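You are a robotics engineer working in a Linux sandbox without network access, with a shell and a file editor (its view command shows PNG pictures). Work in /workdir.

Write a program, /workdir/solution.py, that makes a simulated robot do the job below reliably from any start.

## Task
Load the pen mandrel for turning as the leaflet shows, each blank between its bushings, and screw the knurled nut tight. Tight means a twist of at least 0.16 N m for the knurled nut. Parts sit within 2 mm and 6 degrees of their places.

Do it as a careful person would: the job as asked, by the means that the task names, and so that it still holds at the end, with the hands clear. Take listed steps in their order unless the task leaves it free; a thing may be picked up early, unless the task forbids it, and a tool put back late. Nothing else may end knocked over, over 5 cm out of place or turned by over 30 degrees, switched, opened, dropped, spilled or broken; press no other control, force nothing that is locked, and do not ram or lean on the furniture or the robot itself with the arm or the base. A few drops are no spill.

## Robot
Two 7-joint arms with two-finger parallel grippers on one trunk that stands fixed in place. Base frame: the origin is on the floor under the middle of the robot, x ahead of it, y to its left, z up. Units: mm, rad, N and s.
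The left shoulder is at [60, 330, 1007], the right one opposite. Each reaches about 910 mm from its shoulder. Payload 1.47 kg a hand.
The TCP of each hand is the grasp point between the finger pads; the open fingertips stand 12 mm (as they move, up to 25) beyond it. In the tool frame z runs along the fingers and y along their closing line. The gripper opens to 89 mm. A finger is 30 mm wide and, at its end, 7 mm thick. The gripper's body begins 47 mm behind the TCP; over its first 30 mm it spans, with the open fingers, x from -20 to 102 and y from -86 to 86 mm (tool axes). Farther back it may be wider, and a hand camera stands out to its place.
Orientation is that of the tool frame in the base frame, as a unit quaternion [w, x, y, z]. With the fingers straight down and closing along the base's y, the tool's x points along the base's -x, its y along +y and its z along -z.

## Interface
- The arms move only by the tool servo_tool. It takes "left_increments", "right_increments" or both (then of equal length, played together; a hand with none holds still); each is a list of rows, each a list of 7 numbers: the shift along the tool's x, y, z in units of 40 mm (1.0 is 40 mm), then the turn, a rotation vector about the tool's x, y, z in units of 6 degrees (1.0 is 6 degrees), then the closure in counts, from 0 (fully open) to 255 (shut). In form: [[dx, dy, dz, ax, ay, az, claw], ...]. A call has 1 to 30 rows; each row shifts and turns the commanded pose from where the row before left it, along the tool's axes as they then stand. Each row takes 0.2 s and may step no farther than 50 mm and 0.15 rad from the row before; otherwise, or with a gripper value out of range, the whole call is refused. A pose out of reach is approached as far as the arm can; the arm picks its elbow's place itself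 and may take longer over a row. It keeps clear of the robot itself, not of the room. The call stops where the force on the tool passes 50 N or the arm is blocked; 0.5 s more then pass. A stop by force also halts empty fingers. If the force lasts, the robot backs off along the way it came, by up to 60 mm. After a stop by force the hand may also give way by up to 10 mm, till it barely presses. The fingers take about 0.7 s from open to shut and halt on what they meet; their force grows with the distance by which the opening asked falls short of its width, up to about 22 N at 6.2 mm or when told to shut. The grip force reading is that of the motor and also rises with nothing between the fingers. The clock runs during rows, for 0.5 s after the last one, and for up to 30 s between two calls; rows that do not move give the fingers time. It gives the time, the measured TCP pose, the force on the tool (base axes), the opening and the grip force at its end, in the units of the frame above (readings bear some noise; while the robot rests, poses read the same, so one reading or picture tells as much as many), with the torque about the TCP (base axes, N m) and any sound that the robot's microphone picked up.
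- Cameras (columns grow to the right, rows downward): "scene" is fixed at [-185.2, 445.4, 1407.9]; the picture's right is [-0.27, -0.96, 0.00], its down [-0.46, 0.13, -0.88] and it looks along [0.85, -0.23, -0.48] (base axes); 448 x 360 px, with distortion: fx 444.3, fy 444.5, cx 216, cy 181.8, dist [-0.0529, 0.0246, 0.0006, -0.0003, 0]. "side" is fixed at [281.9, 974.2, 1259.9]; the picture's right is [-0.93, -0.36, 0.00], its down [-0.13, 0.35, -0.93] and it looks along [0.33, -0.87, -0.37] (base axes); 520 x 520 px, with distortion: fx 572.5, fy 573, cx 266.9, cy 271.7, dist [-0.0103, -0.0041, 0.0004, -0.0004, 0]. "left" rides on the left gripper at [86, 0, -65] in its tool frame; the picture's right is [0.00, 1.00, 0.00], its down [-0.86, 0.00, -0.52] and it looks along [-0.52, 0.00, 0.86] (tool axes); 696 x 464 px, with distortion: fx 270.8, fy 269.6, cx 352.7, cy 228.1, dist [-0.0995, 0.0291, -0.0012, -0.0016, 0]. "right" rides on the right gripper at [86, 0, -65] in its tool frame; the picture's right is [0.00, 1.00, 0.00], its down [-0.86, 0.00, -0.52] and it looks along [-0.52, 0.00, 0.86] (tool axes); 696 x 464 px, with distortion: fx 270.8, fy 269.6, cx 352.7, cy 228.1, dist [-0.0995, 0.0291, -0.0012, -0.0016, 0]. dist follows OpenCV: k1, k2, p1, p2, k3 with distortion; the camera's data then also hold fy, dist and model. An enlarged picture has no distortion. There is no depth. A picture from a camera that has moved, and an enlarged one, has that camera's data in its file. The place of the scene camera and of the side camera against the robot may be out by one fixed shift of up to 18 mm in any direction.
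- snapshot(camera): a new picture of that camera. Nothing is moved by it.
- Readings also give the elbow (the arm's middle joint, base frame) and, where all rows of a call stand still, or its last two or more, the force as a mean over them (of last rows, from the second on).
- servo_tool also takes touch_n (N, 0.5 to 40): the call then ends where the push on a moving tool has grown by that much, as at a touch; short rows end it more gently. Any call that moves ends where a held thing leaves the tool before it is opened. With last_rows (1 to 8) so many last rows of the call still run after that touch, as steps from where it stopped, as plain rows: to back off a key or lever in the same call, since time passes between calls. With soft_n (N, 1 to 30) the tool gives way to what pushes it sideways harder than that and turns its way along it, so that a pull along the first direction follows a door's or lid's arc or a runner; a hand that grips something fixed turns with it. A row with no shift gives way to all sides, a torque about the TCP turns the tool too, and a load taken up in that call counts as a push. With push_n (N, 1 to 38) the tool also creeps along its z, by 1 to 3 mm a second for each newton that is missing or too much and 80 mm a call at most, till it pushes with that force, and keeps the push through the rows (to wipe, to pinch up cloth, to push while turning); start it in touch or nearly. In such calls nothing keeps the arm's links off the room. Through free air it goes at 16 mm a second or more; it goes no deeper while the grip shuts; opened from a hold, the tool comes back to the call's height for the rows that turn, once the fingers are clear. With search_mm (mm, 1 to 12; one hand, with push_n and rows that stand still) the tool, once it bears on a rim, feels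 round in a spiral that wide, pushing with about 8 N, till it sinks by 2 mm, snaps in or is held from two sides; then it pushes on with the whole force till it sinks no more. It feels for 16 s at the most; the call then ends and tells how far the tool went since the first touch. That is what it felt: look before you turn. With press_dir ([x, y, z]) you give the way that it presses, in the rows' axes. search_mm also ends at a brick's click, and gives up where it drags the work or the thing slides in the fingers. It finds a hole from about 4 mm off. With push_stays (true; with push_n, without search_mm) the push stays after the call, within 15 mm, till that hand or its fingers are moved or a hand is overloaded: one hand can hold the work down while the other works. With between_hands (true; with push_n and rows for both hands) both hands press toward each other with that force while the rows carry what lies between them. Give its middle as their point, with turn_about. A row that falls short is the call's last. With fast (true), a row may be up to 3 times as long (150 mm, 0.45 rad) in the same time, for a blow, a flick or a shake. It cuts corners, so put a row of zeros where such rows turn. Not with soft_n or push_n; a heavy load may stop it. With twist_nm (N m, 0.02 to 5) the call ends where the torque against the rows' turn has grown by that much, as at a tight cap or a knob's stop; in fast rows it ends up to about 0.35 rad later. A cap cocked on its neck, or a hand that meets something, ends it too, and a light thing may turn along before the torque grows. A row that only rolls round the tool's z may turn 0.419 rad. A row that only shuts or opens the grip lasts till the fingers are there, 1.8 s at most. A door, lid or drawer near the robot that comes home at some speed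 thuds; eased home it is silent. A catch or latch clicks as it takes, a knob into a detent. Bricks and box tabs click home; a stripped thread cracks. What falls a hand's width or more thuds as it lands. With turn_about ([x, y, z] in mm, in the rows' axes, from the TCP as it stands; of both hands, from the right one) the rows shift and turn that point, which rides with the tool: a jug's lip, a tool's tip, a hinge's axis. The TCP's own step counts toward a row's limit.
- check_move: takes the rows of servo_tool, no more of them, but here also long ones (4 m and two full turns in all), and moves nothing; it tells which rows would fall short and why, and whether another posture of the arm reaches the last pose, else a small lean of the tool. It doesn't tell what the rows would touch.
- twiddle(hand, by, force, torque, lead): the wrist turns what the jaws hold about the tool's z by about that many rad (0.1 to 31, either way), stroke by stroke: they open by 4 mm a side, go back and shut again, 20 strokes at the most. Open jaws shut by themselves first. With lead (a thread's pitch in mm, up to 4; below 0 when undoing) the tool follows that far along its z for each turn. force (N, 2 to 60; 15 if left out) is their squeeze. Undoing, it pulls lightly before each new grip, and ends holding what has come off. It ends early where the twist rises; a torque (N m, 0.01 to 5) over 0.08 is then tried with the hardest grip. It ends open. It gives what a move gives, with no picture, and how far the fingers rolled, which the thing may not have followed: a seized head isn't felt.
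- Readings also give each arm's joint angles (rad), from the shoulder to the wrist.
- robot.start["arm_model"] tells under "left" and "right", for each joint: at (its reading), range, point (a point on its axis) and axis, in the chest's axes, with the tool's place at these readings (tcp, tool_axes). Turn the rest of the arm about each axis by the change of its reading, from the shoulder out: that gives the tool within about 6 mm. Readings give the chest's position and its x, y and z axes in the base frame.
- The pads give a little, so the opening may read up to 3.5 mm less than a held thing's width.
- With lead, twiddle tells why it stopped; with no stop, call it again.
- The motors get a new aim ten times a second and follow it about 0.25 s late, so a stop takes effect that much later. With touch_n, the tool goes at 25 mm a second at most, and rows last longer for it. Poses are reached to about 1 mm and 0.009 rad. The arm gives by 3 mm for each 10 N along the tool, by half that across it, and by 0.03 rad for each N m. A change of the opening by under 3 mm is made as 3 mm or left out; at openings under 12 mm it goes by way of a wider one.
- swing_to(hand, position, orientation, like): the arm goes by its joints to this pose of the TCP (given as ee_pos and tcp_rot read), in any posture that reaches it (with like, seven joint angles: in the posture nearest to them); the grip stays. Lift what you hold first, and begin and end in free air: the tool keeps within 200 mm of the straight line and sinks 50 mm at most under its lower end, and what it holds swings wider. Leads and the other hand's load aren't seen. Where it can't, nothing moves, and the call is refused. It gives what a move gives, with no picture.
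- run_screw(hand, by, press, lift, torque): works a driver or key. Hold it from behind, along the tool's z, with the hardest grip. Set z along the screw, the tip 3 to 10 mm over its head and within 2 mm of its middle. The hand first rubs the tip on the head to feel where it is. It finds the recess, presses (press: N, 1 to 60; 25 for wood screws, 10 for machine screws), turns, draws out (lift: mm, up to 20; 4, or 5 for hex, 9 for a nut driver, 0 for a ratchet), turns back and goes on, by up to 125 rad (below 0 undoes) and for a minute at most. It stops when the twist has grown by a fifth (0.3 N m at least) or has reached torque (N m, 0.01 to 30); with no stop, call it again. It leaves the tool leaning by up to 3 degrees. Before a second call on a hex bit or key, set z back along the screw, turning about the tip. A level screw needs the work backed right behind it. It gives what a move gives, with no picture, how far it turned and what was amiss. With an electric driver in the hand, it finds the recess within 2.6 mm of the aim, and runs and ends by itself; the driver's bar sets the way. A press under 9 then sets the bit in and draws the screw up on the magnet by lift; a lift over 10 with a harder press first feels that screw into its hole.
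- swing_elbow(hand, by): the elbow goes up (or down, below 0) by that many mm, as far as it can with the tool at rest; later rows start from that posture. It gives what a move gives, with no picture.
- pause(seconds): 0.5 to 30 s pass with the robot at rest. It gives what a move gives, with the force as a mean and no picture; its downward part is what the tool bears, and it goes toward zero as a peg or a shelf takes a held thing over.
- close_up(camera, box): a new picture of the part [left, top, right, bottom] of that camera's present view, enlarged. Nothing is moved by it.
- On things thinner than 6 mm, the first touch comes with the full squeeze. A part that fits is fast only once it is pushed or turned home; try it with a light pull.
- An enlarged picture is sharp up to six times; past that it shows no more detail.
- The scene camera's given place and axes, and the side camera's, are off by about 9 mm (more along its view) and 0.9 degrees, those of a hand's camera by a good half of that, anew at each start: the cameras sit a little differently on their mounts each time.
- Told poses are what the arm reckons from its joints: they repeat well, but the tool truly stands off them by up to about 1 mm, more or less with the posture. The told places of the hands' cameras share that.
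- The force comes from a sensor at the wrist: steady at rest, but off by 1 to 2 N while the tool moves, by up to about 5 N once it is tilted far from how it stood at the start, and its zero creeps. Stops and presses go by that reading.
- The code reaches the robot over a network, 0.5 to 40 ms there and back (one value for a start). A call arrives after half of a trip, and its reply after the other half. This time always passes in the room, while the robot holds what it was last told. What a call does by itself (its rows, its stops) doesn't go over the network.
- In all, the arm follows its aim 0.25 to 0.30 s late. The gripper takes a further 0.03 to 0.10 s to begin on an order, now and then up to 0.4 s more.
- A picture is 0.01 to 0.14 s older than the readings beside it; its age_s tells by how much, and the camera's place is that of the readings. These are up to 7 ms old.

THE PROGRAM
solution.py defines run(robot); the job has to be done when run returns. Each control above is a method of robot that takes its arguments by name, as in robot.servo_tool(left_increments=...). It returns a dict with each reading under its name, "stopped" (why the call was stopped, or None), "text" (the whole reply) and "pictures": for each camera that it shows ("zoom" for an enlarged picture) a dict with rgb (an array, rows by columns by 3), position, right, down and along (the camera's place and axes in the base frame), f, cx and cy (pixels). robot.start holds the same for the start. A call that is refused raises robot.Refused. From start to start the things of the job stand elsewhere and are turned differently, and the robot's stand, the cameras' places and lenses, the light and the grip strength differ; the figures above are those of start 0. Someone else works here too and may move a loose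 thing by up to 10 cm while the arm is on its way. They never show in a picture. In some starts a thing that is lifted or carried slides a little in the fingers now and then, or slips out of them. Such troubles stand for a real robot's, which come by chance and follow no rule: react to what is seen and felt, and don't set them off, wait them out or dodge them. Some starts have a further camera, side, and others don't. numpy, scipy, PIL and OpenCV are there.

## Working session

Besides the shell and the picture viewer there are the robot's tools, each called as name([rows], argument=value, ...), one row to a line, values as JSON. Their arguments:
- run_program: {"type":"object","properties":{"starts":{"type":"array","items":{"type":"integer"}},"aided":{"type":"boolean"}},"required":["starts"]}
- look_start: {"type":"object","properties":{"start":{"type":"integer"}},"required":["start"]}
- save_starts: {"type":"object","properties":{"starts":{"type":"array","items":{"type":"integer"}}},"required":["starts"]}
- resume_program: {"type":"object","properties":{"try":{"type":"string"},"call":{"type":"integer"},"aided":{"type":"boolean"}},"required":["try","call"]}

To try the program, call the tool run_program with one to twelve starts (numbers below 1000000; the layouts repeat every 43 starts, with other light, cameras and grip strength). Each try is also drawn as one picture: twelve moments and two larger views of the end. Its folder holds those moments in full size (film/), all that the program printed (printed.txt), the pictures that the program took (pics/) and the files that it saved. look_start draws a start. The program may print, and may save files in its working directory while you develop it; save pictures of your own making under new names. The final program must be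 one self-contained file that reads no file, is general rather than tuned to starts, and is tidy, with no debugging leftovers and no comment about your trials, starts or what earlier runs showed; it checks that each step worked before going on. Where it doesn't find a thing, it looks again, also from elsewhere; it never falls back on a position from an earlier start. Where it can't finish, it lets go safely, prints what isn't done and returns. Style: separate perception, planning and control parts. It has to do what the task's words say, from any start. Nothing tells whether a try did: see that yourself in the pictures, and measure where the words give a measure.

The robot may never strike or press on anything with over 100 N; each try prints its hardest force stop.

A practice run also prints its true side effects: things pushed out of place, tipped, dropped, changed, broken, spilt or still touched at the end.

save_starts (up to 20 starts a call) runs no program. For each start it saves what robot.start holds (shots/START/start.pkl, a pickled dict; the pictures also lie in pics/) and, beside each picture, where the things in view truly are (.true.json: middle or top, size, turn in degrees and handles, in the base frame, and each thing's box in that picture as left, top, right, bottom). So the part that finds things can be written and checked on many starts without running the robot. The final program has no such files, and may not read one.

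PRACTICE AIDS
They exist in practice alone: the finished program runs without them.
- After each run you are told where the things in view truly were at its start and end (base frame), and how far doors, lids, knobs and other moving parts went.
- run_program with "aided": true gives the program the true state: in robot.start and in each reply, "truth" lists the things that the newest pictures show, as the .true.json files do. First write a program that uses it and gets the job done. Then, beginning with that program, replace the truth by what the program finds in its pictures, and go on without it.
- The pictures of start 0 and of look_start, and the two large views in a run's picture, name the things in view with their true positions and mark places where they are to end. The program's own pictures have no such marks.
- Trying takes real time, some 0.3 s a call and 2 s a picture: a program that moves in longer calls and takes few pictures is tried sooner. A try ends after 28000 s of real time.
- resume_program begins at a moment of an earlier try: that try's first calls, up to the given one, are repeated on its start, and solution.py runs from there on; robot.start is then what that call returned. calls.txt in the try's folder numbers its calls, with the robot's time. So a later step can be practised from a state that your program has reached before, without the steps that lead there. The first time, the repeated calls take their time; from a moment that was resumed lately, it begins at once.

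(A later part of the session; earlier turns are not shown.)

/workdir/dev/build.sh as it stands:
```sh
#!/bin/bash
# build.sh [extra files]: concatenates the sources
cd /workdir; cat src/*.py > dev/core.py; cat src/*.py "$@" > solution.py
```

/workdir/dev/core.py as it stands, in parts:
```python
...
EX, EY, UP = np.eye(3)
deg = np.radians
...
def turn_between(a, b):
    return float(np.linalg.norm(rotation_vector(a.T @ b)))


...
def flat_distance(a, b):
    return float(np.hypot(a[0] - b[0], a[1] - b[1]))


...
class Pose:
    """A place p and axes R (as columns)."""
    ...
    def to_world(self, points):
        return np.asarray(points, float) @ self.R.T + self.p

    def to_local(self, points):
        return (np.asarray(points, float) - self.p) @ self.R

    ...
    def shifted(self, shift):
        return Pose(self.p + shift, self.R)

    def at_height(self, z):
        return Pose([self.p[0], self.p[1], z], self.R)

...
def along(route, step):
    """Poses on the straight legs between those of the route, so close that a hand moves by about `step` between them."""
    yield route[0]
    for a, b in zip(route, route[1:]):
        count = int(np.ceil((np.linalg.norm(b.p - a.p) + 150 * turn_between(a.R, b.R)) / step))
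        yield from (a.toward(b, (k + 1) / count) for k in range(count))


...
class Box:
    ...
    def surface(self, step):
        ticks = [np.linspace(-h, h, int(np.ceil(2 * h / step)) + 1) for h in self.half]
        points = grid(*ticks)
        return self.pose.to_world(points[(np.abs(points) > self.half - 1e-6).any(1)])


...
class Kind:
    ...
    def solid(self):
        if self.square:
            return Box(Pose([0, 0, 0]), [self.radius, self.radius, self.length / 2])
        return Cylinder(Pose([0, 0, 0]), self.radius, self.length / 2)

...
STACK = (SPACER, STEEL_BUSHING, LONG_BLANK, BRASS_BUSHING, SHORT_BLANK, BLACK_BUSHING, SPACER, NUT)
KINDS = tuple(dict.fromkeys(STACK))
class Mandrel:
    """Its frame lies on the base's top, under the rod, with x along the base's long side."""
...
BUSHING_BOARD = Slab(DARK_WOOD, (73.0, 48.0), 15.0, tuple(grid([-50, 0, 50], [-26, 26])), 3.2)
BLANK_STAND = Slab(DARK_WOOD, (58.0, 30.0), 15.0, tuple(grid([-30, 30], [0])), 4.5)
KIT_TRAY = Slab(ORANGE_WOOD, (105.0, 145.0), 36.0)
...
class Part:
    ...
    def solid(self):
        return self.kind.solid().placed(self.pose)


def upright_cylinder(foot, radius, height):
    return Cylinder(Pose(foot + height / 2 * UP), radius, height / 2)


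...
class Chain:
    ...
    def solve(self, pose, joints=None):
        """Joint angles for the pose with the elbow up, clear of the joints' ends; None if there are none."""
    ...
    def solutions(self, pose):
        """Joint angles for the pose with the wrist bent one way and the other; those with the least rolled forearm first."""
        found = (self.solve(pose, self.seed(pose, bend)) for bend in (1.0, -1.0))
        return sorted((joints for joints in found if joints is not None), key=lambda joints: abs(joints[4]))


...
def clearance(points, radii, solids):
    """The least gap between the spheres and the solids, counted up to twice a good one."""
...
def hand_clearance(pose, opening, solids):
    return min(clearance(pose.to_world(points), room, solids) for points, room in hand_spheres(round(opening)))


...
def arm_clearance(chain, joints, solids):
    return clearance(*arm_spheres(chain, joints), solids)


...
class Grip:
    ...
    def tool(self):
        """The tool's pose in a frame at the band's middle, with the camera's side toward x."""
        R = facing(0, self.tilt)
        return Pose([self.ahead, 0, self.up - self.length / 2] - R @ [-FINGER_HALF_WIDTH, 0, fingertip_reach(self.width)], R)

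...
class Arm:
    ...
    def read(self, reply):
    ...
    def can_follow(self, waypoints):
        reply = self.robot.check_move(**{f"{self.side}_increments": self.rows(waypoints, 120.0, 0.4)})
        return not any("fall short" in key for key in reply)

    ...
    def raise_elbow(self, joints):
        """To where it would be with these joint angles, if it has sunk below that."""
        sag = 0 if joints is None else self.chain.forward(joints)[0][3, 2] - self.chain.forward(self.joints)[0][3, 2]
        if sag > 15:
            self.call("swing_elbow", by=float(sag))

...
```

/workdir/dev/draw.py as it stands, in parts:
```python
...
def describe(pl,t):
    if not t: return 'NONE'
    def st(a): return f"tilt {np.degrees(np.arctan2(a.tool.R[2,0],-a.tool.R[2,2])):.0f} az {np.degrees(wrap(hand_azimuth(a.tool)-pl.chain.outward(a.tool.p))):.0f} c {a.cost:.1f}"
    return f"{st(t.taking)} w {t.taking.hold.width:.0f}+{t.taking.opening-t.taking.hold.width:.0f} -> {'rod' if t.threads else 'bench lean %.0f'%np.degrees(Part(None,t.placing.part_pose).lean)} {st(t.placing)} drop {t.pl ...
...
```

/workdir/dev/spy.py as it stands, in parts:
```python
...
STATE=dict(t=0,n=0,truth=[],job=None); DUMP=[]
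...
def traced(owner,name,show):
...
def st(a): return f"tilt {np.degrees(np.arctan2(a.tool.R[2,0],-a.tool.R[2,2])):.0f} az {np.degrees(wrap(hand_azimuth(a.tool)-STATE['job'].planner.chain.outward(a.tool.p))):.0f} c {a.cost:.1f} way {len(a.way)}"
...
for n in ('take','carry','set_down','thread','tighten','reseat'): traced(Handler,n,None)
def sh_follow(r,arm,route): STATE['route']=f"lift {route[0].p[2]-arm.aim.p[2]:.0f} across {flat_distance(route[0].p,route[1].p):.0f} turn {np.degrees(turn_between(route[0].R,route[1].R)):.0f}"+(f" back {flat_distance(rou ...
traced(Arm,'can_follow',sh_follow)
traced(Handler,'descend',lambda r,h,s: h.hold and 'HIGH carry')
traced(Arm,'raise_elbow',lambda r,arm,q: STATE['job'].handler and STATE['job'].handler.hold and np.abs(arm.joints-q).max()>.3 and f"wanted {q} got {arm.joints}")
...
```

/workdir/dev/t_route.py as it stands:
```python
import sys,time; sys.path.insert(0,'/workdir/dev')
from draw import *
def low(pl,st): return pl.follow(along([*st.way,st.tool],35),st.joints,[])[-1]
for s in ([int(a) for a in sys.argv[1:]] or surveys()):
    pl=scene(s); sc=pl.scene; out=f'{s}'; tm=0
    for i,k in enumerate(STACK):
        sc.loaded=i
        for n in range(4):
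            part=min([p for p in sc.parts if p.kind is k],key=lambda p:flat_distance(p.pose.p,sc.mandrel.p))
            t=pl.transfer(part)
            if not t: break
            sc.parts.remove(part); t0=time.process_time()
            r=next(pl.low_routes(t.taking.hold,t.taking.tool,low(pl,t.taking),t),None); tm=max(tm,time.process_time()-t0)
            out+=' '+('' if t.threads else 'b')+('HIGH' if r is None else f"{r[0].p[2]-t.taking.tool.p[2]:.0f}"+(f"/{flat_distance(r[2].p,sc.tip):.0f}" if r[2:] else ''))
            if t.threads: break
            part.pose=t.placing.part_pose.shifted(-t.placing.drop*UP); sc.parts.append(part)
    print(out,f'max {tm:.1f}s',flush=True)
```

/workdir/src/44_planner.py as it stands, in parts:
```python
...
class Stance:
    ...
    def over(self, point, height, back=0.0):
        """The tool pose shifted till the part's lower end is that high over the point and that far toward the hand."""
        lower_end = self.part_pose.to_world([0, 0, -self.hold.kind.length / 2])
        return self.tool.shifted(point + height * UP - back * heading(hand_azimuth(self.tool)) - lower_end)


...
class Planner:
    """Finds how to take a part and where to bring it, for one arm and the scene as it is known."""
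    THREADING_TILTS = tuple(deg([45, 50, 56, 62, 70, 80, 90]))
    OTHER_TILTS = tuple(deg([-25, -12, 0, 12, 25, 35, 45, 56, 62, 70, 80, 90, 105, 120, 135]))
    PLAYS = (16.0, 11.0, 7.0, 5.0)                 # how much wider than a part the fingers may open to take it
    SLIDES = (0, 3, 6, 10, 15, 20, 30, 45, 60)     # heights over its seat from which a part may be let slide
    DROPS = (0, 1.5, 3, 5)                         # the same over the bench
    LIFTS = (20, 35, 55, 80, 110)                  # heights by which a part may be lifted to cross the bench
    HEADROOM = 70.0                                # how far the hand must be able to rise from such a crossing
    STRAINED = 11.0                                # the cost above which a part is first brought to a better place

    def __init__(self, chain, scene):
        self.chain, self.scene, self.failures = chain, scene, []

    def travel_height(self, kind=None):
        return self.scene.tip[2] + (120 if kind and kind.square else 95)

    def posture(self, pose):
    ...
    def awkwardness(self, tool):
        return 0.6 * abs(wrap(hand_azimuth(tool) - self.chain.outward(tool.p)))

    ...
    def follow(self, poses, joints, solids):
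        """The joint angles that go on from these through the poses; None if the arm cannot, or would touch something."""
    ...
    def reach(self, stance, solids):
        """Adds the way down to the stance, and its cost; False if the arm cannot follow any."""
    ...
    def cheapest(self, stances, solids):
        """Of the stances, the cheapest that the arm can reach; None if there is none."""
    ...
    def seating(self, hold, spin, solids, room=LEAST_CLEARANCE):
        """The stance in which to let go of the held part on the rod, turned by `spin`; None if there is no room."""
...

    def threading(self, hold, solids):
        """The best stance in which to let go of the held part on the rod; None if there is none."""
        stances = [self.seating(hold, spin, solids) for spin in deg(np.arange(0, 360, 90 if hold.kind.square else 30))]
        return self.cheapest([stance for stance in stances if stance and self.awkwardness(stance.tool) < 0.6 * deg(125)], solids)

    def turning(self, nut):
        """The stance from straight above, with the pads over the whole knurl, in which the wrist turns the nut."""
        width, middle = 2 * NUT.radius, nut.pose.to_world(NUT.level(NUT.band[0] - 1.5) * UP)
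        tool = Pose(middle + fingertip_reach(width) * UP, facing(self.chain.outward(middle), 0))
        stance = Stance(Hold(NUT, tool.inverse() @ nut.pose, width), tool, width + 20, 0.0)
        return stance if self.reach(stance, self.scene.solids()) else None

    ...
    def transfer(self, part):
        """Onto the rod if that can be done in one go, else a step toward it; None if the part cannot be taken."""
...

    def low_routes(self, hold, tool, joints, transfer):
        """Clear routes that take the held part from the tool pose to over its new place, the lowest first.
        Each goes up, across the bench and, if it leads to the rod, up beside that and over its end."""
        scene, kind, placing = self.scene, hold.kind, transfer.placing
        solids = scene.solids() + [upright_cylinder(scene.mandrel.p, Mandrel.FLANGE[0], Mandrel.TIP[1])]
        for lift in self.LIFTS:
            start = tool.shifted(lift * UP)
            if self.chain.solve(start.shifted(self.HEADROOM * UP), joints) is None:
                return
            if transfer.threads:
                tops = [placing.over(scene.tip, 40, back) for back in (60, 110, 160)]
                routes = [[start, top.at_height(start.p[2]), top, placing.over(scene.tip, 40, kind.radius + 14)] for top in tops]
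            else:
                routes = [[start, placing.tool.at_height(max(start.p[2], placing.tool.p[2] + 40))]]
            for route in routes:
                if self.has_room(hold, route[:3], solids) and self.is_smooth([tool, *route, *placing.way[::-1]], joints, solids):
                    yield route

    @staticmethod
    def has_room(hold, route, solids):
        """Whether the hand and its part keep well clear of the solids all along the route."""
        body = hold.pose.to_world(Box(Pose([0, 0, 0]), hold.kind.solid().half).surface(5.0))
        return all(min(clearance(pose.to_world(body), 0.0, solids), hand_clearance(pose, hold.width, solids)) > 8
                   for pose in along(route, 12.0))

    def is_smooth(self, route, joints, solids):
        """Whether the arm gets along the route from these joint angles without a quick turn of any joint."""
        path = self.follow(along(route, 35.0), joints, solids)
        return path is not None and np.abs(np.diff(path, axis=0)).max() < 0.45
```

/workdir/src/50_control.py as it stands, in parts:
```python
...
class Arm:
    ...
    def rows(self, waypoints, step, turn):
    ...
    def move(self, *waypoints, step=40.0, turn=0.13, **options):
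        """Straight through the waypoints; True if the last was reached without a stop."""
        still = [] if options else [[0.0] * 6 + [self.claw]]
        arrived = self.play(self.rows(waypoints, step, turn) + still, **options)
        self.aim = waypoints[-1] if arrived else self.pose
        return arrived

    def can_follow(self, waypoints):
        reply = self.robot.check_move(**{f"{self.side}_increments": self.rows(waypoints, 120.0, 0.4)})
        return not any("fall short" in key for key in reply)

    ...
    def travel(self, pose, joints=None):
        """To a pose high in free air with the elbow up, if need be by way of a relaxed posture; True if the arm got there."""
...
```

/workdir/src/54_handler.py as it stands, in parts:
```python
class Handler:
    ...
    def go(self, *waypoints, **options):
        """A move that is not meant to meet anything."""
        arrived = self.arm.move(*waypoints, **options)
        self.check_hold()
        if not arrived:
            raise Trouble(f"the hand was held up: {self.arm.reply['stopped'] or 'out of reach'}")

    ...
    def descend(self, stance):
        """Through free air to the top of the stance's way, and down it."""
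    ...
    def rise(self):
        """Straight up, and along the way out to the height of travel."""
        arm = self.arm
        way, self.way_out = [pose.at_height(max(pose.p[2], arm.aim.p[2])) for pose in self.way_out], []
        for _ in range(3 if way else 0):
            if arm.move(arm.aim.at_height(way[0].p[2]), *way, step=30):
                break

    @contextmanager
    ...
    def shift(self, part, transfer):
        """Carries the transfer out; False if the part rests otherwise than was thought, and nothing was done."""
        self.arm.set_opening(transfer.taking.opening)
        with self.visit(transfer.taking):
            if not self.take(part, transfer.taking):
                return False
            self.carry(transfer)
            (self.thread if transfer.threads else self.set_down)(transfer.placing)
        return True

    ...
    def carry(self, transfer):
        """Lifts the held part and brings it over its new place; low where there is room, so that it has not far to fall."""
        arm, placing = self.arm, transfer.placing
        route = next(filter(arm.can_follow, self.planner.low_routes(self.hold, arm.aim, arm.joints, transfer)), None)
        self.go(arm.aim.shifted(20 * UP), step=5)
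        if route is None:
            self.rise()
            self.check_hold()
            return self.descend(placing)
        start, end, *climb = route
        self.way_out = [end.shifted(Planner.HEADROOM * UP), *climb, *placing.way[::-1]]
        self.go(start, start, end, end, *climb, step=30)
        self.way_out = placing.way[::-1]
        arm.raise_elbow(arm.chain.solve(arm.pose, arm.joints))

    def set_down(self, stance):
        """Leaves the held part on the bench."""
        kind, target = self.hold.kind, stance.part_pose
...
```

```bash
cd /workdir && python3 - <<'E'
def sub(path, old, new):
    s=open(path).read(); assert s.count(old)==1,(path,old,s.count(old))
    open(path,'w').write(s.replace(old,new))
P='src/44_planner.py'
s=open(P).read()
a=s.index('    def threading(self'); b=s.index('    def turning')
s=s[:a]+'''    def seatings(self, hold, solids):
        """The stances, all round the rod, in which the hand has room to let go of the held part."""
        stances = [self.seating(hold, spin, solids) for spin in deg(np.arange(0, 360, 45 if hold.kind.square else 30))]
        return [stance for stance in stances if stance and self.awkwardness(stance.tool) < 0.6 * deg(125)]

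    def threading(self, hold, solids):
        """The best stance in which to let go of the held part on the rod; None if there is none."""
        return self.cheapest(self.seatings(hold, solids), solids)

'''+s[b:]
a=s.index('    def low_routes'); b=s.index('    @staticmethod\n    def has_room')
s=s[:a]+'''    def low_routes(self, hold, tool, joints, transfer):
        """Clear routes that take the held part from the tool pose to over its new place, each with the
        stance that it leads to. They go up, across the bench, and for the rod up beside it and over its end."""
        scene, solids = self.scene, self.scene.solids()
        placings = self.seatings(hold, solids) if transfer.threads else [transfer.placing]
        placings.sort(key=lambda stance: stance.cost + 0.5 * turn_between(stance.tool.R, tool.R))
        obstacles = solids + [upright_cylinder(scene.mandrel.p, Mandrel.FLANGE[0], Mandrel.TIP[1])]
        for lifts, placing in product(self.LIFTS, placings):
            if not (placing.way or self.reach(placing, solids)) or placing.cost > transfer.placing.cost + 3:
                continue
            for lift, back in product(lifts, (60, 130) if transfer.threads else (0,)):
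                route = [tool.shifted(lift * UP)]
                if transfer.threads:
                    top = placing.over(scene.tip, 40, back)
                    route += [top.at_height(route[0].p[2]), top, placing.over(scene.tip, 40, hold.kind.radius + 14)]
                else:
                    route += [placing.tool.at_height(max(route[0].p[2], placing.tool.p[2] + 40))]
                if self.has_room(hold, route[:3], obstacles):
                    escape = [tool, route[0].shifted(self.HEADROOM * UP)]
                    if not all(self.is_smooth(way, joints, solids) for way in (escape, [tool, *route, *placing.way[::-1]])):
                        break
                    yield route, placing

'''+s[b:]
s=s.replace("LIFTS = (20, 35, 55, 80, 110)                  # heights by which a part may be lifted to cross the bench","LIFTS = ((20, 35, 55), (80, 110))              # heights by which a part may be lifted to cross the bench: good, fair")
open(P,'w').write(s)
sub('src/54_handler.py','''        arm, placing = self.arm, transfer.placing
        route = next(filter(arm.can_follow, self.planner.low_routes(self.hold, arm.aim, arm.joints, transfer)), None)
''','''        arm, routes = self.arm, self.planner.low_routes(self.hold, self.arm.aim, self.arm.joints, transfer)
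        route, placing = next((found for found in routes if arm.can_follow(found[0])), (None, transfer.placing))
''')
sub('src/54_handler.py','''            return self.descend(placing)
        start, end, *climb = route
        self.way_out = [end.shifted(Planner.HEADROOM * UP), *climb, *placing.way[::-1]]
        self.go(start, start, end, end, *climb, step=30)
        self.way_out = placing.way[::-1]
        arm.raise_elbow(arm.chain.solve(arm.pose, arm.joints))
''','''            self.descend(placing)
        else:
            start, end, *climb = route
            self.way_out = [end.shifted(Planner.HEADROOM * UP), *climb, *placing.way[::-1]]
            self.go(start, start, end, end, *climb, step=30)
            self.way_out = placing.way[::-1]
            arm.raise_elbow(arm.chain.solve(arm.pose, arm.joints))
        return placing
''')
sub('src/54_handler.py','''            self.carry(transfer)
            (self.thread if transfer.threads else self.set_down)(transfer.placing)
''','''            put = self.thread if transfer.threads else self.set_down
            put(self.carry(transfer))
''')
sub('src/54_handler.py','''"""Lifts the held part and brings it over its new place; low where there is room, so that it has not far to fall."""''','''"""Brings the held part over its new place, low where there is room so that it has not far to fall;
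        gives the stance in which to let go of it."""''')
sub('dev/t_route.py',"def low(pl,st): return pl.follow(along([*st.way,st.tool],35),st.joints,[])[-1]","def low(pl,st):\n    p=pl.follow(along([*st.way,st.tool],35),st.joints,[]); return pl.chain.solutions(st.tool)[0] if p is None else p[-1]")
sub('dev/t_route.py',",t),None); tm",",t),[None])[0]; tm")
E
dev/build.sh dev/spy.py; timeout 570 python3 dev/t_route.py
```

```text
87 20/144 35/74 20/67 20/74 20/75 55/153 20/74 20/67 max 1.4s
89 35/74 35/74 HIGH 35/74 HIGH 20/67 35/74 20/72 max 1.9s
100 35/72 35/74 35/67 35/74 20/75 20/67 20/144 20/72 max 0.5s
101 35/74 20/144 HIGH 20/74 20/67 20/74 20/142 20/73 max 1.6s
104 35/75 20/144 20/67 20/74 20/67 35/66 20/144 20/73 max 0.5s
108 b110 55/74 35/74 20/67 35/74 20/75 20/74 20/74 20/67 max 0.5s
109 35/74 35/74 HIGH 20/144 35/145 20/67 35/74 20/72 max 0.4s
129 20/144 35/72 110/149 35/67 20/67 20/74 20/74 20/72 max 0.6s
90 20/144 20/144 20/67 35/144 20/72 20/67 35/137 20/137 max 1.6s
91 HIGH 35/72 20/67 20/67 20/75 20/74 35/74 20/67 max 0.6s
92 55/74 20/74 b80 55/75 35/74 20/75 20/67 35/67 20/67 max 0.4s
94 35/82 35/74 20/75 20/67 20/67 20/137 35/72 20/73 max 0.4s
97 bHIGH 35/74 35/72 HIGH 35/74 20/75 20/74 35/67 20/73 max 1.5s
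98 HIGH 35/74 55/82 35/74 35/145 20/67 55/74 20/69 max 0.9s
106 20/74 35/74 35/75 35/74 20/75 20/74 20/67 20/67 max 0.4s
107 35/74 35/74 35/143 35/74 20/75 20/74 20/144 20/73 max 0.4s
113 35/74 35/74 HIGH 35/67 20/145 20/74 20/144 20/73 max 0.5s
117 55/72 35/74 35/75 35/74 HIGH 20/74 35/137 20/73 max 1.6s
122 35/142 35/72 35/75 35/74 HIGH 20/67 35/74 20/72 max 1.9s
123 HIGH 35/74 35/152 20/144 20/75 20/74 55/137 20/73 max 0.5s
124 20/74 20/144 bHIGH 80/82 35/74 20/75 20/67 20/144 20/67 max 1.4s
125 35/144 35/74 35/75 35/74 HIGH 20/144 35/144 20/72 max 1.7s
126 20/144 20/144 HIGH 35/144 20/75 20/144 20/137 20/143 max 1.2s
127 bHIGH 55/74 35/74 35/75 20/144 20/67 20/74 20/144 20/73 max 0.3s
128 35/72 35/74 20/75 35/74 20/75 20/144 35/137 20/73 max 0.3s
130 20/144 35/74 20/67 20/74 20/75 55/153 20/74 20/67 max 1.4s
```

```bash
cd /workdir && sed -i 's/deg(np.arange(0, 360, 45 if hold.kind.square else 30))/deg(np.arange(0, 360, 90 if hold.kind.square else 30))/' src/44_planner.py && dev/build.sh dev/spy.py
```

```text
(no output)
```

run_program(starts=[213,177,194,301], aided=true)

```text
start 213: the program ran to its end; ended at 672 s after 484 calls; force stops 0; side effects: pen spacer0 on the floor; picture: runs/035_start213/film.png
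truly, at the start (base frame, mm): spacer middle [742.0, -199.0, 737.0], turned -3.0 degrees; steel bushing middle [558.0, -8.0, 754.0], turned -67.0 degrees; long pen blank middle [651.0, -295.0, 759.0], turned 114.0 degrees; brass bushing middle [578.0, -54.0, 758.0], turned -67.0 degrees; short pen blank middle [643.0, -428.0, 769.0], turned -59.0 degrees; black bushing middle [603.0, -79.0, 754.0], turned 110.0 degrees; spacer middle [760.0, 9.0, 737.0], turned 177.0 degrees; knurled nut middle [645.0, -79.0, 752.0], turned -67.0 degrees; bushing board middle [602.0, -43.0, 743.0], turned -67.0 degrees
truly, at the end (base frame, mm): spacer middle [682.0, 62.0, 7.0], turned 6.0 degrees; steel bushing middle [688.0, -200.0, 787.0], turned -73.0 degrees; long pen blank middle [688.0, -200.0, 819.0], turned 117.0 degrees; brass bushing middle [688.0, -200.0, 854.0], turned 59.0 degrees; short pen blank middle [688.0, -200.0, 884.0], turned -2.0 degrees; black bushing middle [688.0, -200.0, 910.0], turned 102.0 degrees; spacer middle [688.0, -200.0, 771.0], turned 179.0 degrees; knurled nut middle [645.0, -79.0, 752.0], turned -67.0 degrees
Not done: the spacer cannot be found. Still to be fitted: spacer, knurled nut.

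start 177: the program ran to its end; ended at 650 s after 310 calls; force stops 0; side effects: none; picture: runs/035_start177/film.png
truly, at the start (base frame, mm): spacer middle [740.0, 327.0, 737.0], turned 74.0 degrees; steel bushing middle [467.0, 425.0, 754.0], turned -15.0 degrees; long pen blank middle [702.0, 172.0, 774.0], turned -56.0 degrees; brass bushing middle [493.0, 427.0, 758.0], turned 12.0 degrees; short pen blank middle [736.0, 122.0, 769.0], turned -56.0 degrees; black bushing middle [563.0, 399.0, 754.0], turned -15.0 degrees; spacer middle [426.0, 405.0, 737.0], turned -48.0 degrees; knurled nut middle [577.0, 449.0, 752.0], turned -15.0 degrees
truly, at the end (base frame, mm): spacer middle [663.0, 310.0, 771.0], turned -64.0 degrees; steel bushing middle [663.0, 310.0, 787.0], turned -28.0 degrees; long pen blank middle [663.0, 310.0, 819.0], turned -46.0 degrees; brass bushing middle [663.0, 310.0, 854.0], turned 29.0 degrees; short pen blank middle [664.0, 310.0, 884.0], turned -45.0 degrees; black bushing middle [663.0, 310.0, 910.0], turned -34.0 degrees; spacer middle [663.0, 310.0, 927.0], turned -92.0 degrees; knurled nut middle [663.0, 310.0, 942.0], turned -165.0 degrees
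The mandrel is loaded and its nut is tight.

start 194: the program ran to its end; ended at 588 s after 278 calls; force stops 0; side effects: none; picture: runs/035_start194/film.png
truly, at the start (base frame, mm): spacer middle [720.0, 28.0, 737.0], turned 129.0 degrees; steel bushing middle [554.0, -86.0, 754.0], turned -27.0 degrees; long pen blank middle [717.0, -386.0, 774.0], turned -11.0 degrees; brass bushing middle [558.0, -121.0, 758.0], turned -84.0 degrees; short pen blank middle [676.0, -430.0, 769.0], turned 178.0 degrees; black bushing middle [563.0, -171.0, 754.0], turned -84.0 degrees; spacer middle [767.0, -330.0, 737.0], turned 49.0 degrees; knurled nut middle [615.0, -166.0, 752.0], turned -84.0 degrees
truly, at the end (base frame, mm): spacer middle [688.0, -250.0, 771.0], turned 127.0 degrees; steel bushing middle [688.0, -250.0, 787.0], turned -5.0 degrees; long pen blank middle [688.0, -250.0, 819.0], turned -1.0 degrees; brass bushing middle [688.0, -250.0, 854.0], turned -82.0 degrees; short pen blank middle [688.0, -250.0, 884.0], turned 179.0 degrees; black bushing middle [688.0, -250.0, 910.0], turned -92.0 degrees; spacer middle [688.0, -250.0, 927.0], turned 47.0 degrees; knurled nut middle [688.0, -250.0, 942.0], turned 145.0 degrees
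The mandrel is loaded and its nut is tight.

start 301: the program ran to its end; ended at 597 s after 265 calls; force stops 0; side effects: none; picture: runs/035_start301/film.png
truly, at the start (base frame, mm): spacer middle [503.0, 310.0, 737.0], turned 5.0 degrees; steel bushing middle [477.0, 468.0, 754.0], turned 27.0 degrees; long pen blank middle [732.0, 272.0, 753.0], turned 45.0 degrees; brass bushing middle [496.0, 441.0, 758.0], turned -68.0 degrees; short pen blank middle [744.0, 165.0, 769.0], turned -108.0 degrees; black bushing middle [523.0, 396.0, 754.0], turned -45.0 degrees; spacer middle [473.0, 363.0, 737.0], turned -66.0 degrees; knurled nut middle [559.0, 433.0, 752.0], turned -45.0 degrees
truly, at the end (base frame, mm): spacer middle [664.0, 309.0, 771.0], turned -12.0 degrees; steel bushing middle [664.0, 310.0, 787.0], turned 73.0 degrees; long pen blank middle [663.0, 310.0, 819.0], turned -46.0 degrees; brass bushing middle [663.0, 310.0, 854.0], turned -47.0 degrees; short pen blank middle [663.0, 310.0, 884.0], turned -46.0 degrees; black bushing middle [663.0, 310.0, 910.0], turned -60.0 degrees; spacer middle [663.0, 310.0, 927.0], turned -83.0 degrees; knurled nut middle [663.0, 310.0, 942.0], turned 172.0 degrees
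The mandrel is loaded and its nut is tight.
```

```bash
cd /workdir; python3 dev/dig.py 035 | cut -c1-230 | awk 'NR<75'
```

```text
== 035_start177
[ 33    36s]  survey  n=8
[ 33    36s] transfer spacer: tilt 45 az 91 c 5.5 way 2 w 15+5 -> rod tilt 45 az -44 c 4.1 way 1 drop 45
[ 46    66s] servo_tool stopped: stopped in row 5 (left hand): the held thing left the tool; the commanded pose is now the measured one
[ 47    69s] TROUBLE in carry : the spacer slipped out of the fingers
[ 70    81s]  survey spacer [704. 406. 734.] 90deg 0.40 n=8
[ 77   101s] identify spacer 0.40 [703.93 404.91 734.24] lean 90 err [ 0.93  0.91 -2.76] true tilt 90
[ 77   101s] transfer spacer: tilt -12 az -140 c 4.7 way 1 w 14+16 -> bench lean 90 tilt -0 az 13 c 0.1 way 1 drop 0
[ 89   126s] descend HIGH carry
[ 91   128s] between_fingers 0.14 shift [-0.41 -0.39 -2.  ] turn [-0.05 33.    0.11] err [-0.18  0.66 -2.54] true tilt 90
[ 95   137s] transfer spacer: tilt 0 az -75 c 0.8 way 1 w 15+16 -> rod tilt 90 az 67 c 1.9 way 1 drop 15
[ 99   144s] resting 0.58 shift [2.65 1.52 1.44] turn 0.1 lean 90 err [ 0.83  1.67 -1.95] true tilt 90
[107   159s] raise_elbow wanted [-0.49  0.4   0.04  2.02  1.65  1.48 -2.42] got [-0.82  0.43  0.41  2.01  1.56  1.36 -2.43]
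[109   160s] between_fingers 0.34 shift [-5.83  0.44 -1.04] turn [ 0.03 -0.46  0.  ] err [-0.17  1.14 -2.84] true tilt 0
[109   160s] find_tip [ 0.37 -1.34  0.  ] 0.59
[115   168s] touch_down True over goal 177.7
[116   177s] feel_down over goal 98.6 lateral [-0.8   0.75] F [-1.03  0.83  0.73]
[133   208s] raise_elbow wanted [-0.35  0.29 -0.04  1.94 -1.75 -0.74  1.2 ] got [-0.62  0.3   0.27  1.93 -1.84 -0.67  1.24]
[162   254s] touch_down True over goal 2.2
[178   298s] raise_elbow wanted [ 0.28  0.39  0.11  1.57  2.24 -0.84 -1.73] got [-0.07  0.44  0.58  1.6   2.01 -0.96 -1.61]
[204   341s] descend HIGH carry
[262   428s] touch_down True over goal 21.2
[281   463s] descend HIGH carry
[283   465s] between_fingers 0.26 shift [ 0.03  2.12 -3.43] turn [ 0.16 -0.05  0.  ] err [-0.25  1.   -6.96] true tilt 1
[310   650s] END loaded 8 cpu 52
   rod -3.5:0.29 1.0:0.78 0.7:0.74 1.0:0.62 0.7:0.74 0.4:0.74 0.7:0.79 0.1:0.77 8.2:0.60 0.7:0.60 | flips 0.52/0.21 0.56/0.41 0.52/0.35 | twiddle 33.1 | lifts 55 35 35 20 20 35
== 035_start194
[ 33    35s]  survey  n=8
[ 33    35s] transfer spacer: tilt 12 az 0 c 0.1 way 1 w 15+16 -> bench lean 0 tilt 12 az -7 c 0.1 way 1 drop 0
[ 47    64s] between_fingers 0.25 shift [-1.58  0.04 -1.3 ] turn [-0.02 -3.1   0.02] err [-1.26  0.73 -0.76] true tilt 0
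[ 65    94s] raise_elbow wanted [-0.08  0.14  0.01  2.35 -0.64 -0.5   0.42] got [ 0.33  0.16 -0.43  2.33 -0.74 -0.53  0.55]
[152   236s] touch_down True over goal 99.7
[153   247s] feel_down over goal 19.9 lateral [-0.62 -0.05] F [-0.39 -0.25  0.07]
[201   326s] descend HIGH carry
[236   372s] touch_down True over goal 20.5
[252   409s] descend HIGH carry
[278   588s] END loaded 8 cpu 38
   rod 1.3:0.74 0.7:0.75 0.1:0.70 1.6:0.73 1.0:0.73 1.0:0.79 0.7:0.73 8.5:0.61 2.2:0.60 | flips 0.59/0.25 0.65/0.51 0.58/0.38 | twiddle 33.5 | lifts 110 55 35 20 35 20 20
== 035_start213
[ 17    29s] calibrate [ 687.69 -199.68  748.06] yaw 89.9 mount [-4.24 -4.55  9.65] [-0.19 -0.24  0.26] views 6 anchors 0
[ 33    35s]  survey steel bushing [849. -72. 738.] 115deg 0.21 n=8
[ 33    35s] transfer spacer: tilt -0 az -40 c 7.2 way 2 w 15+5 -> bench lean 0 tilt 0 az -11 c 0.1 way 1 drop 0
[ 48    69s] descend HIGH carry
[ 66   102s] raise_elbow wanted [ 0.32  0.09 -0.01  2.11 -1.7   0.49  2.02] got [ 0.74  0.1  -0.45  2.11 -1.68  0.45  2.02]
[ 85   135s] identify steel bushing 0.16 [849.55 -68.56 737.47] lean 110 err [291.55 -60.56 -16.53] true tilt 0
[ 85   135s] TROUBLE in fetch : the steel bushing cannot be taken where it lies
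[108   147s]  survey steel bushing [558.  -8. 755.] 0deg 0.37 n=7
[115   170s] identify steel bushing 0.49 [557.76  -7.5  754.56] lean 0 err [-0.24  0.5   0.56] true tilt 0
[137   203s] touch_down True over goal 163.3
[138   212s] feel_down over goal 83.2 lateral [-0.26  0.21] F [-1.4  -0.24  0.9 ]
[183   288s] servo_tool stopped: stopped in row 23 (right hand): the held thing left the tool; the commanded pose is now the measured one
[183   288s] TROUBLE in carry : the brass bushing slipped out of the fingers
[207   305s]  survey brass bushing [ 608. -190.  738.] 90deg 0.24; black bushing [602. -79. 755.] 0deg 0.37 n=5
[212   326s] identify brass bushing 0.28 [ 607.46 -189.85  738.05] lean 90 err [-0.54  0.15  0.05] true tilt 90
[224   349s] descend HIGH carry
[261   408s] touch_down True over goal 2.8
[262   416s] feel_down over goal 2.5 lateral [0.77 0.72] F [-1.24 -1.28  5.97]
[273   435s] identify black bushing 0.35 [602.06 -78.92 754.46] lean 0 err [-0.94  0.08  0.46] true tilt 0
[289   460s] between_fingers 0.47 shift [-0.12  1.6  -3.57] turn [-0.12  0.68  0.  ] err [-0.25  0.33 -0.72] true tilt 1
[310   497s] swing_to stopped: stopped (right hand): the held thing left the tool; the commanded pose is now the measured one
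[312   502s] TROUBLE in descend : the spacer slipped out of the fingers
[330   514s]  survey  n=1
[330   514s] TROUBLE in fetch : the spacer cannot be found
[353   534s]  survey  n=1
[353   534s] TROUBLE in fetch : the spacer cannot be found
[376   558s]  survey  n=1
[376   558s] TROUBLE in fetch : the spacer cannot be found
[394   578s]  survey  n=1
[394   578s] TROUBLE in fetch : the spacer cannot be found
[417   598s]  survey  n=1
[417   598s] TROUBLE in fetch : the spacer cannot be found
[440   619s]  survey  n=1
[440   619s] TROUBLE in fetch : the spacer cannot be found
[458   639s]  survey  n=1
```

```bash
cd /workdir && python3 dev/dig.py 035_start301 | cut -c1-230; grep -B6 "HIGH carry\|descend : the spacer" runs/035_start213/log.txt runs/035_start194/log.txt runs/035_start177/log.txt | grep "transfer\|can_follow\|HIGH\|TROUBLE" | cut -c5-200; grep -A8 "black bushing \[" runs/035_start213/log.txt | grep -A8 on_rod | cut -c1-200
```

```text
== 035_start301
[ 33    37s]  survey long blank [731. 275. 750.] 62deg 0.37 n=8
[ 63   106s] resting 0.54 shift [ 0.74 -2.99  0.38] turn 0.0 lean 0 err [-1.45 -0.18 -1.81] true tilt 0
[ 73   122s] raise_elbow wanted [ 0.37  0.14  0.01  2.17  1.5  -0.52 -1.09] got [ 0.04  0.15  0.35  2.16  1.48 -0.57 -1.1 ]
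[ 92   154s] identify long blank 0.43 [729.82 274.11 752.02] lean 62 err [-2.18  2.11 -0.98] true tilt 63
[134   232s] find_tip [ 1.21 -0.67  0.  ] 0.93
[158   273s] raise_elbow wanted [ 0.46  0.55  0.08  1.62  1.83 -1.13 -1.1 ] got [ 0.8   0.58 -0.39  1.59  2.06 -0.97 -1.2 ]
[183   316s] descend HIGH carry
[215   361s] find_tip [ 1.44 -0.32  0.  ] 0.92
[220   369s] touch_down True over goal 8.1
[236   412s] raise_elbow wanted [ 0.13 -0.03  0.01  2.47  0.43 -0.3  -0.33] got [-0.62 -0.04  0.72  2.49  0.24 -0.3  -0.15]
[265   597s] END loaded 8 cpu 58
   rod 1.0:0.77 1.6:0.74 1.0:0.58 0.7:0.66 1.0:0.69 0.7:0.72 0.4:0.68 8.2:0.56 1.6:0.58 | flips 0.54/0.23 0.55/0.38 0.56/0.38 | twiddle 33.5 | lifts 20 35 110 35 20 20 20
/035_start213/log.txt-[ 33    35s] transfer spacer: tilt -0 az -40 c 7.2 way 2 w 15+5 -> bench lean 0 tilt 0 az -11 c 0.1 way 1 drop 0
/035_start213/log.txt:[ 48    69s] descend HIGH carry
/035_start213/log.txt-[183   288s] TROUBLE in carry : the brass bushing slipped out of the fingers
/035_start213/log.txt-[212   326s] transfer brass bushing: tilt -0 az -133 c 1.4 way 1 w 17+16 -> rod tilt 90 az -59 c 0.6 way 1 drop 0
/035_start213/log.txt:[224   349s] descend HIGH carry
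/035_start213/log.txt-[299   477s] transfer spacer: tilt 56 az 4 c 0.0 way 1 w 15+16 -> rod tilt 56 az 3 c 0.0 way 1 drop 0
/035_start213/log.txt:[312   502s] TROUBLE in descend : the spacer slipped out of the fingers
/035_start194/log.txt-[187   301s] transfer black bushing: tilt 45 az -3 c 0.1 way 1 w 16+16 -> rod tilt 45 az 8 c 0.1 way 1 drop 0
/035_start194/log.txt:[201   326s] descend HIGH carry
/035_start194/log.txt-[241   391s] transfer knurled nut: tilt 45 az -2 c 0.2 way 1 w 26+16 -> rod tilt 45 az 8 c 0.1 way 1 drop 0
/035_start194/log.txt:[252   409s] descend HIGH carry
/035_start177/log.txt-[ 47    69s] TROUBLE in carry : the spacer slipped out of the fingers
/035_start177/log.txt-[ 77   101s] transfer spacer: tilt -12 az -140 c 4.7 way 1 w 14+16 -> bench lean 90 tilt -0 az 13 c 0.1 way 1 drop 0
/035_start177/log.txt:[ 89   126s] descend HIGH carry
/035_start177/log.txt-[190   317s] transfer short blank: tilt 45 az -39 c 0.4 way 1 w 22+16 -> rod tilt 45 az -44 c 0.5 way 1 drop 0
/035_start177/log.txt:[204   341s] descend HIGH carry
/035_start177/log.txt-[267   440s] transfer knurled nut: tilt 45 az 2 c 0.2 way 1 w 26+16 -> rod tilt 45 az 2 c 0.0 way 1 drop 0
/035_start177/log.txt:[281   463s] descend HIGH carry
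[299   477s] on_rod black bushing [-0.8   0.74] err [-0.31  0.32  0.56] true tilt 1
[299   477s] transfer spacer: tilt 56 az 4 c 0.0 way 1 w 15+16 -> rod tilt 56 az 3 c 0.0 way 1 drop 0
[303   484s] resting 0.58 shift [0.44 0.73 0.45] turn 0.0 lean 0 err [ 0.   -0.14  0.88] true tilt 0
[310   497s] swing_to stopped: stopped (right hand): the held thing left the tool; the commanded pose is now the measured one
[312   502s] travel True refusals 1 wanted [-0.38  0.13  0.47  2.19 -0.68 -0.17  0.53] got [-0.43  0.14  0.53  2.19 -0.66 -0.16  0.51]
[312   502s] TROUBLE in descend : the spacer slipped out of the fingers
[314   506s] on_rod spacer [-1.4   0.23] err [ -0.31   0.32 156.06] true tilt 0
[330   514s] find_all knurled nut [645. -79. 752.] 0deg 0.52
[330   514s] TROUBLE in fetch : the spacer cannot be found
```

```bash
cd /workdir && python3 - <<'E'
def sub(path, old, new):
    s=open(path).read(); assert s.count(old)==1,(path,old,s.count(old))
    open(path,'w').write(s.replace(old,new))
P='src/44_planner.py'
s=open(P).read()
a=s.index('    def low_routes')
s=s[:a]+'''    def routes(self, start, placing, threads):
        """Ways from the pose to over the stance: across the bench, and for the rod up beside it and over its end."""
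        if not threads:
            yield [start, placing.tool.at_height(max(start.p[2], placing.tool.p[2] + 40))]
            return
        over = placing.over(self.scene.tip, 40, placing.hold.kind.radius + 14)
        for back, R in ((60, over.R), (130, over.R), (150, start.R)):
            top = placing.over(self.scene.tip, 40, back)
            yield [start, Pose([*top.p[:2], start.p[2]], R), top, over]

    def low_routes(self, hold, tool, joints, transfer):
        """Clear routes for the held part from the tool pose, the low ones first, each with the stance that it leads to."""
        scene, solids = self.scene, self.scene.solids()
        placings = self.seatings(hold, solids) if transfer.threads else [transfer.placing]
        placings.sort(key=lambda stance: stance.cost + 0.5 * turn_between(stance.tool.R, tool.R))
        obstacles = solids + [upright_cylinder(scene.mandrel.p, Mandrel.FLANGE[0], Mandrel.TIP[1])]
        for lifts, placing in product(self.LIFTS, placings):
            if not (placing.way or self.reach(placing, solids)) or placing.cost > transfer.placing.cost + 3:
                continue
            for alike in zip(*(self.routes(tool.shifted(lift * UP), placing, transfer.threads) for lift in lifts)):
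                route = next((route for route in alike if self.has_room(hold, route[:3], obstacles)), None)
                if route and self.is_smooth([tool, *route, *placing.way[::-1]], joints, solids):
                    yield route, placing

    @staticmethod
    def has_room(hold, route, solids):
        """Whether the hand and its part keep well clear of the solids all along the route."""
        body = hold.pose.to_world(Box(Pose([0, 0, 0]), hold.kind.solid().half).surface(5.0))
        return all(min(clearance(pose.to_world(body), 0.0, solids), hand_clearance(pose, hold.width, solids)) > 8
                   for pose in along(route, 12.0))

    def is_smooth(self, route, joints, solids):
        """Whether the arm, starting from about these joint angles, gets along the route without a quick turn of any joint."""
        path = self.follow(along(route, 35.0), joints, solids)
        return path is not None and np.abs(np.diff(path[1:], axis=0)).max() < 0.8
'''
s=s.replace("    HEADROOM = 70.0                                # how far the hand must be able to rise from such a crossing\n","")
open(P,'w').write(s)
H='src/54_handler.py'
sub(H,'''        route, placing = next((found for found in routes if arm.can_follow(found[0])), (None, transfer.placing))
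''','''        routes = ((route, placing) for route, placing in routes if arm.can_follow(*route, placing.tool, *placing.way[::-1]))
        route, placing = next(routes, (None, transfer.placing))
''')
sub(H,"end.shifted(Planner.HEADROOM * UP)","end.shifted(70 * UP)")
sub(H,'''        """Straight up, and along the way out to the height of travel."""
        arm = self.arm
        way, self.way_out = [pose.at_height(max(pose.p[2], arm.aim.p[2])) for pose in self.way_out], []
        for _ in range(3 if way else 0):
            if arm.move(arm.aim.at_height(way[0].p[2]), *way, step=30):
                break
''','''        """Straight up as far as the arm can, and along the way out to the height of travel."""
        arm = self.arm
        way, self.way_out = [pose.at_height(max(pose.p[2], arm.aim.p[2])) for pose in self.way_out], []
        if way:
            over = arm.aim.at_height(way[0].p[2])
            arm.move(over, *way, step=30) or arm.move(over, *way, step=30) or arm.move(*way, step=30)
''')
sub('src/50_control.py','def can_follow(self, waypoints):','def can_follow(self, *waypoints):')
sub('src/50_control.py','self.rows(waypoints, 120.0, 0.4)','self.rows(waypoints, 200.0, 0.8)')
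sub('dev/spy.py','''def sh_follow(r,arm,route): STATE''','''def sh_follow(r,arm,*route):
    route=route[:4] if flat_distance(route[-1].p,STATE['job'].scene.tip)<60 else route[:2]
    STATE''')
sub('dev/spy.py',"traced(Handler,'descend',","""def pp(p): return (p.p,p.R)
_lr=Planner.low_routes
def lr(self,hold,tool,joints,t):
    sc=self.scene; models=[BUSHING_BOARD,BLANK_STAND,KIT_TRAY,Leaflet,Wall]
    DUMP.append(dict(tag='route',n=STATE['n'],M=pp(sc.mandrel),loaded=sc.loaded,fix=[(models.index(f.model),pp(f.pose)) for f in sc.fixtures],parts=[(KINDS.index(p.kind),pp(p.pose)) for p in sc.parts],
        hold=(KINDS.index(hold.kind),pp(hold.pose),hold.width),tool=pp(tool),joints=joints,threads=t.threads,placing=(pp(t.placing.tool),t.placing.cost,[pp(w) for w in t.placing.way]),chain=self.chain.__dict__|{'tool':pp(self.chain.tool)}))
    return _lr(self,hold,tool,joints,t)
Planner.low_routes=lr
traced(Handler,'descend',""")
E
dev/build.sh dev/spy.py; timeout 570 python3 dev/t_route.py 87 89 91 92 97 98 108 123 124 127
```

```text
87 35/164 35/74 20/67 20/74 20/75 35/173 20/74 20/67 max 0.6s
89 35/74 35/74 35/80 35/74 20/157 20/67 35/74 20/72 max 0.7s
91 HIGH 35/72 20/67 20/137 20/67 20/74 35/74 20/137 max 0.5s
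92 55/74 20/74 b80 55/75 35/74 20/75 20/67 35/67 20/137 max 0.2s
97 bHIGH 55/144 35/72 55/82 35/74 20/75 20/74 35/67 20/73 max 0.7s
98 HIGH 35/74 20/172 35/74 20/75 20/67 55/74 20/69 max 0.6s
108 b110 55/74 35/164 20/67 35/74 20/75 20/74 20/74 20/67 max 0.5s
123 HIGH 35/74 HIGH 35/74 20/75 20/74 55/137 20/73 max 1.6s
124 20/74 35/74 b110 20/172 35/74 20/75 20/67 35/74 20/67 max 0.6s
127 bHIGH 55/74 35/74 35/75 35/74 20/75 20/74 35/74 20/73 max 0.2s
```

```bash
cd /workdir && python3 - <<'E'
def sub(path, old, new):
    s=open(path).read(); assert s.count(old)==1,(path,old,s.count(old))
    open(path,'w').write(s.replace(old,new))
sub('src/54_handler.py','''        if way:
            over = arm.aim.at_height(way[0].p[2])
            arm.move(over, *way, step=30) or arm.move(over, *way, step=30) or arm.move(*way, step=30)
''','''        upward = [arm.aim.at_height(pose.p[2]) for pose in way[:1]]
        for waypoints in (upward + way, upward + way, way):
            if not waypoints or arm.move(*waypoints, step=30):
                break
''')
E
dev/build.sh dev/spy.py; cat > dev/t_route2.py <<'E'
import sys,time; sys.path.insert(0,'/workdir/dev')
from draw import *
def low(pl,st):
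    p=pl.follow(along([*st.way,st.tool],35),st.joints,[]); return pl.chain.solutions(st.tool)[0] if p is None else p[-1]
def explain(pl,hold,tool,j0,t):
    sc=pl.scene; solids=sc.solids()+[upright_cylinder(sc.mandrel.p,16,193)]
    body = hold.pose.to_world(Box(Pose([0, 0, 0]), hold.kind.solid().half).surface(5.0))
    for lift in (35,80):
        for route in pl.routes(tool.shifted(lift*UP),t.placing,t.threads):
            c=np.array([[min(clearance(p.to_world(body),0.,[s]),hand_clearance(p,hold.width,[s])) for s in solids] for p in along(route[:3],12)])
            j=j0; why='ok'; poses=list(along([tool,*route,*t.placing.way[::-1]],35))
            for n,pose in enumerate(poses):
                last,j=j,pl.chain.solve(pose,j)
                if j is None: why=f'none at {n}/{len(poses)} {last}'; break
                if n and np.abs(j-last).max()>.8: why=f'jump at {n}/{len(poses)} {last} {j}'; break
                if arm_clearance(pl.chain,j,solids)<3: why=f'arm at {n}'; break
            print('  ',lift,f'start {c[0].min():.1f} least {c.min():.1f} at {c.min(1).argmin()}/{len(c)} solid {c.min(0).argmin()}/{len(solids)}',why)
if __name__=='__main__':
  for s in [int(a) for a in sys.argv[1:]]:
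    pl=scene(s); sc=pl.scene; k=STACK[0]
    part=min([p for p in sc.parts if p.kind is k],key=lambda p:flat_distance(p.pose.p,sc.mandrel.p))
    t=pl.transfer(part); sc.parts.remove(part)
    print(s,sc.mandrel.to_local(part.pose.p),describe(pl,t))
    explain(pl,t.taking.hold,t.taking.tool,low(pl,t.taking),t)
E
python3 dev/t_route2.py 91 98 123 97
```

```text
91 [ 42.26  66.16 -11.11] tilt 45 az 91 c 5.2 w 15+5 -> rod tilt 45 az -43 c 4.1 drop 45
   35 start 6.3 least -19.3 at 17/61 solid 26/27 none at 11/26 [-0.32  0.55  0.25  1.93 -2.65  0.13  2.52]
   35 start 6.3 least -19.3 at 17/66 solid 26/27 none at 11/30 [-0.21  0.48  0.11  2.03 -2.43  0.2   2.5 ]
   35 start 6.3 least -18.6 at 12/67 solid 26/27 none at 18/31 [-0.31 -0.   -0.    2.36 -2.09  0.01  2.1 ]
   80 start 6.3 least -19.3 at 17/57 solid 26/27 jump at 15/26 [-0.97  0.66  0.79  1.97 -2.34 -0.05  1.63] [-0.36  0.54 -0.03  2.07 -1.47 -0.56  0.8 ]
   80 start 6.3 least -19.3 at 17/62 solid 26/27 none at 14/30 [-0.4   0.39  0.26  2.03 -2.63  0.06  2.52]
   80 start 6.3 least -18.6 at 12/63 solid 26/27 jump at 19/31 [-0.33 -0.06 -0.01  2.41 -1.79 -0.02  1.77] [-0.15 -0.12 -0.12  2.66 -0.36 -0.2   0.26]
98 [134.52  41.32 -11.16] tilt 62 az -54 c 0.7 w 15+16 -> rod tilt 62 az -13 c 0.1 drop 0
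   35 start 5.7 least -18.6 at 11/47 solid 26/27 none at 9/22 [-0.11  0.51  0.01  2.16  2.29  0.72 -2.75]
   35 start 5.7 least -18.9 at 8/53 solid 26/27 none at 9/26 [-0.16  0.49  0.02  2.2   2.15  0.77 -2.72]
   35 start 5.7 least -18.2 at 4/54 solid 26/27 ok
   80 start 5.7 least -18.6 at 11/43 solid 26/27 none at 12/22 [-0.08  0.34 -0.    2.26  2.35  0.64 -2.72]
   80 start 5.7 least -18.9 at 8/49 solid 26/27 none at 13/26 [-0.14  0.25  0.    2.4   2.28  0.71 -2.72]
   80 start 5.7 least -18.2 at 4/51 solid 26/27 ok
123 [-23.13  80.26 -11.19] tilt 56 az -54 c 0.7 w 15+16 -> rod tilt 56 az 39 c 0.4 drop 0
   35 start -4.2 least -18.3 at 7/53 solid 26/27 none at 7/23 [ 0.05  0.61  0.08  1.88 -2.63  0.37  2.73]
   35 start -4.2 least -19.0 at 6/58 solid 26/27 none at 7/27 [ 0.09  0.58  0.04  1.94 -2.47  0.43  2.67]
   35 start -4.2 least -16.4 at 6/59 solid 26/27 none at 13/27 [-0.06  0.12  0.02  2.41 -2.56  0.41  2.75]
   80 start -4.2 least -18.3 at 7/49 solid 26/27 none at 9/23 [ 0.04  0.52  0.08  1.9  -2.54  0.3   2.63]
   80 start -4.2 least -19.0 at 6/54 solid 26/27 none at 10/27 [-0.01  0.45  0.09  1.99 -2.69  0.31  2.75]
   80 start -4.2 least -16.3 at 3/55 solid 26/27 none at 15/28 [-0.07  0.03  0.01  2.4  -2.57  0.3   2.7 ]
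97 [-69.28 -35.   -10.8 ] tilt 12 az 134 c 1.5 w 15+16 -> bench lean 0 tilt 12 az 7 c 0.1 drop 0
   35 start -3.4 least -3.4 at 0/43 solid 26/27 arm at 0
   80 start -1.4 least -1.9 at 2/43 solid 26/27 arm at 0
```

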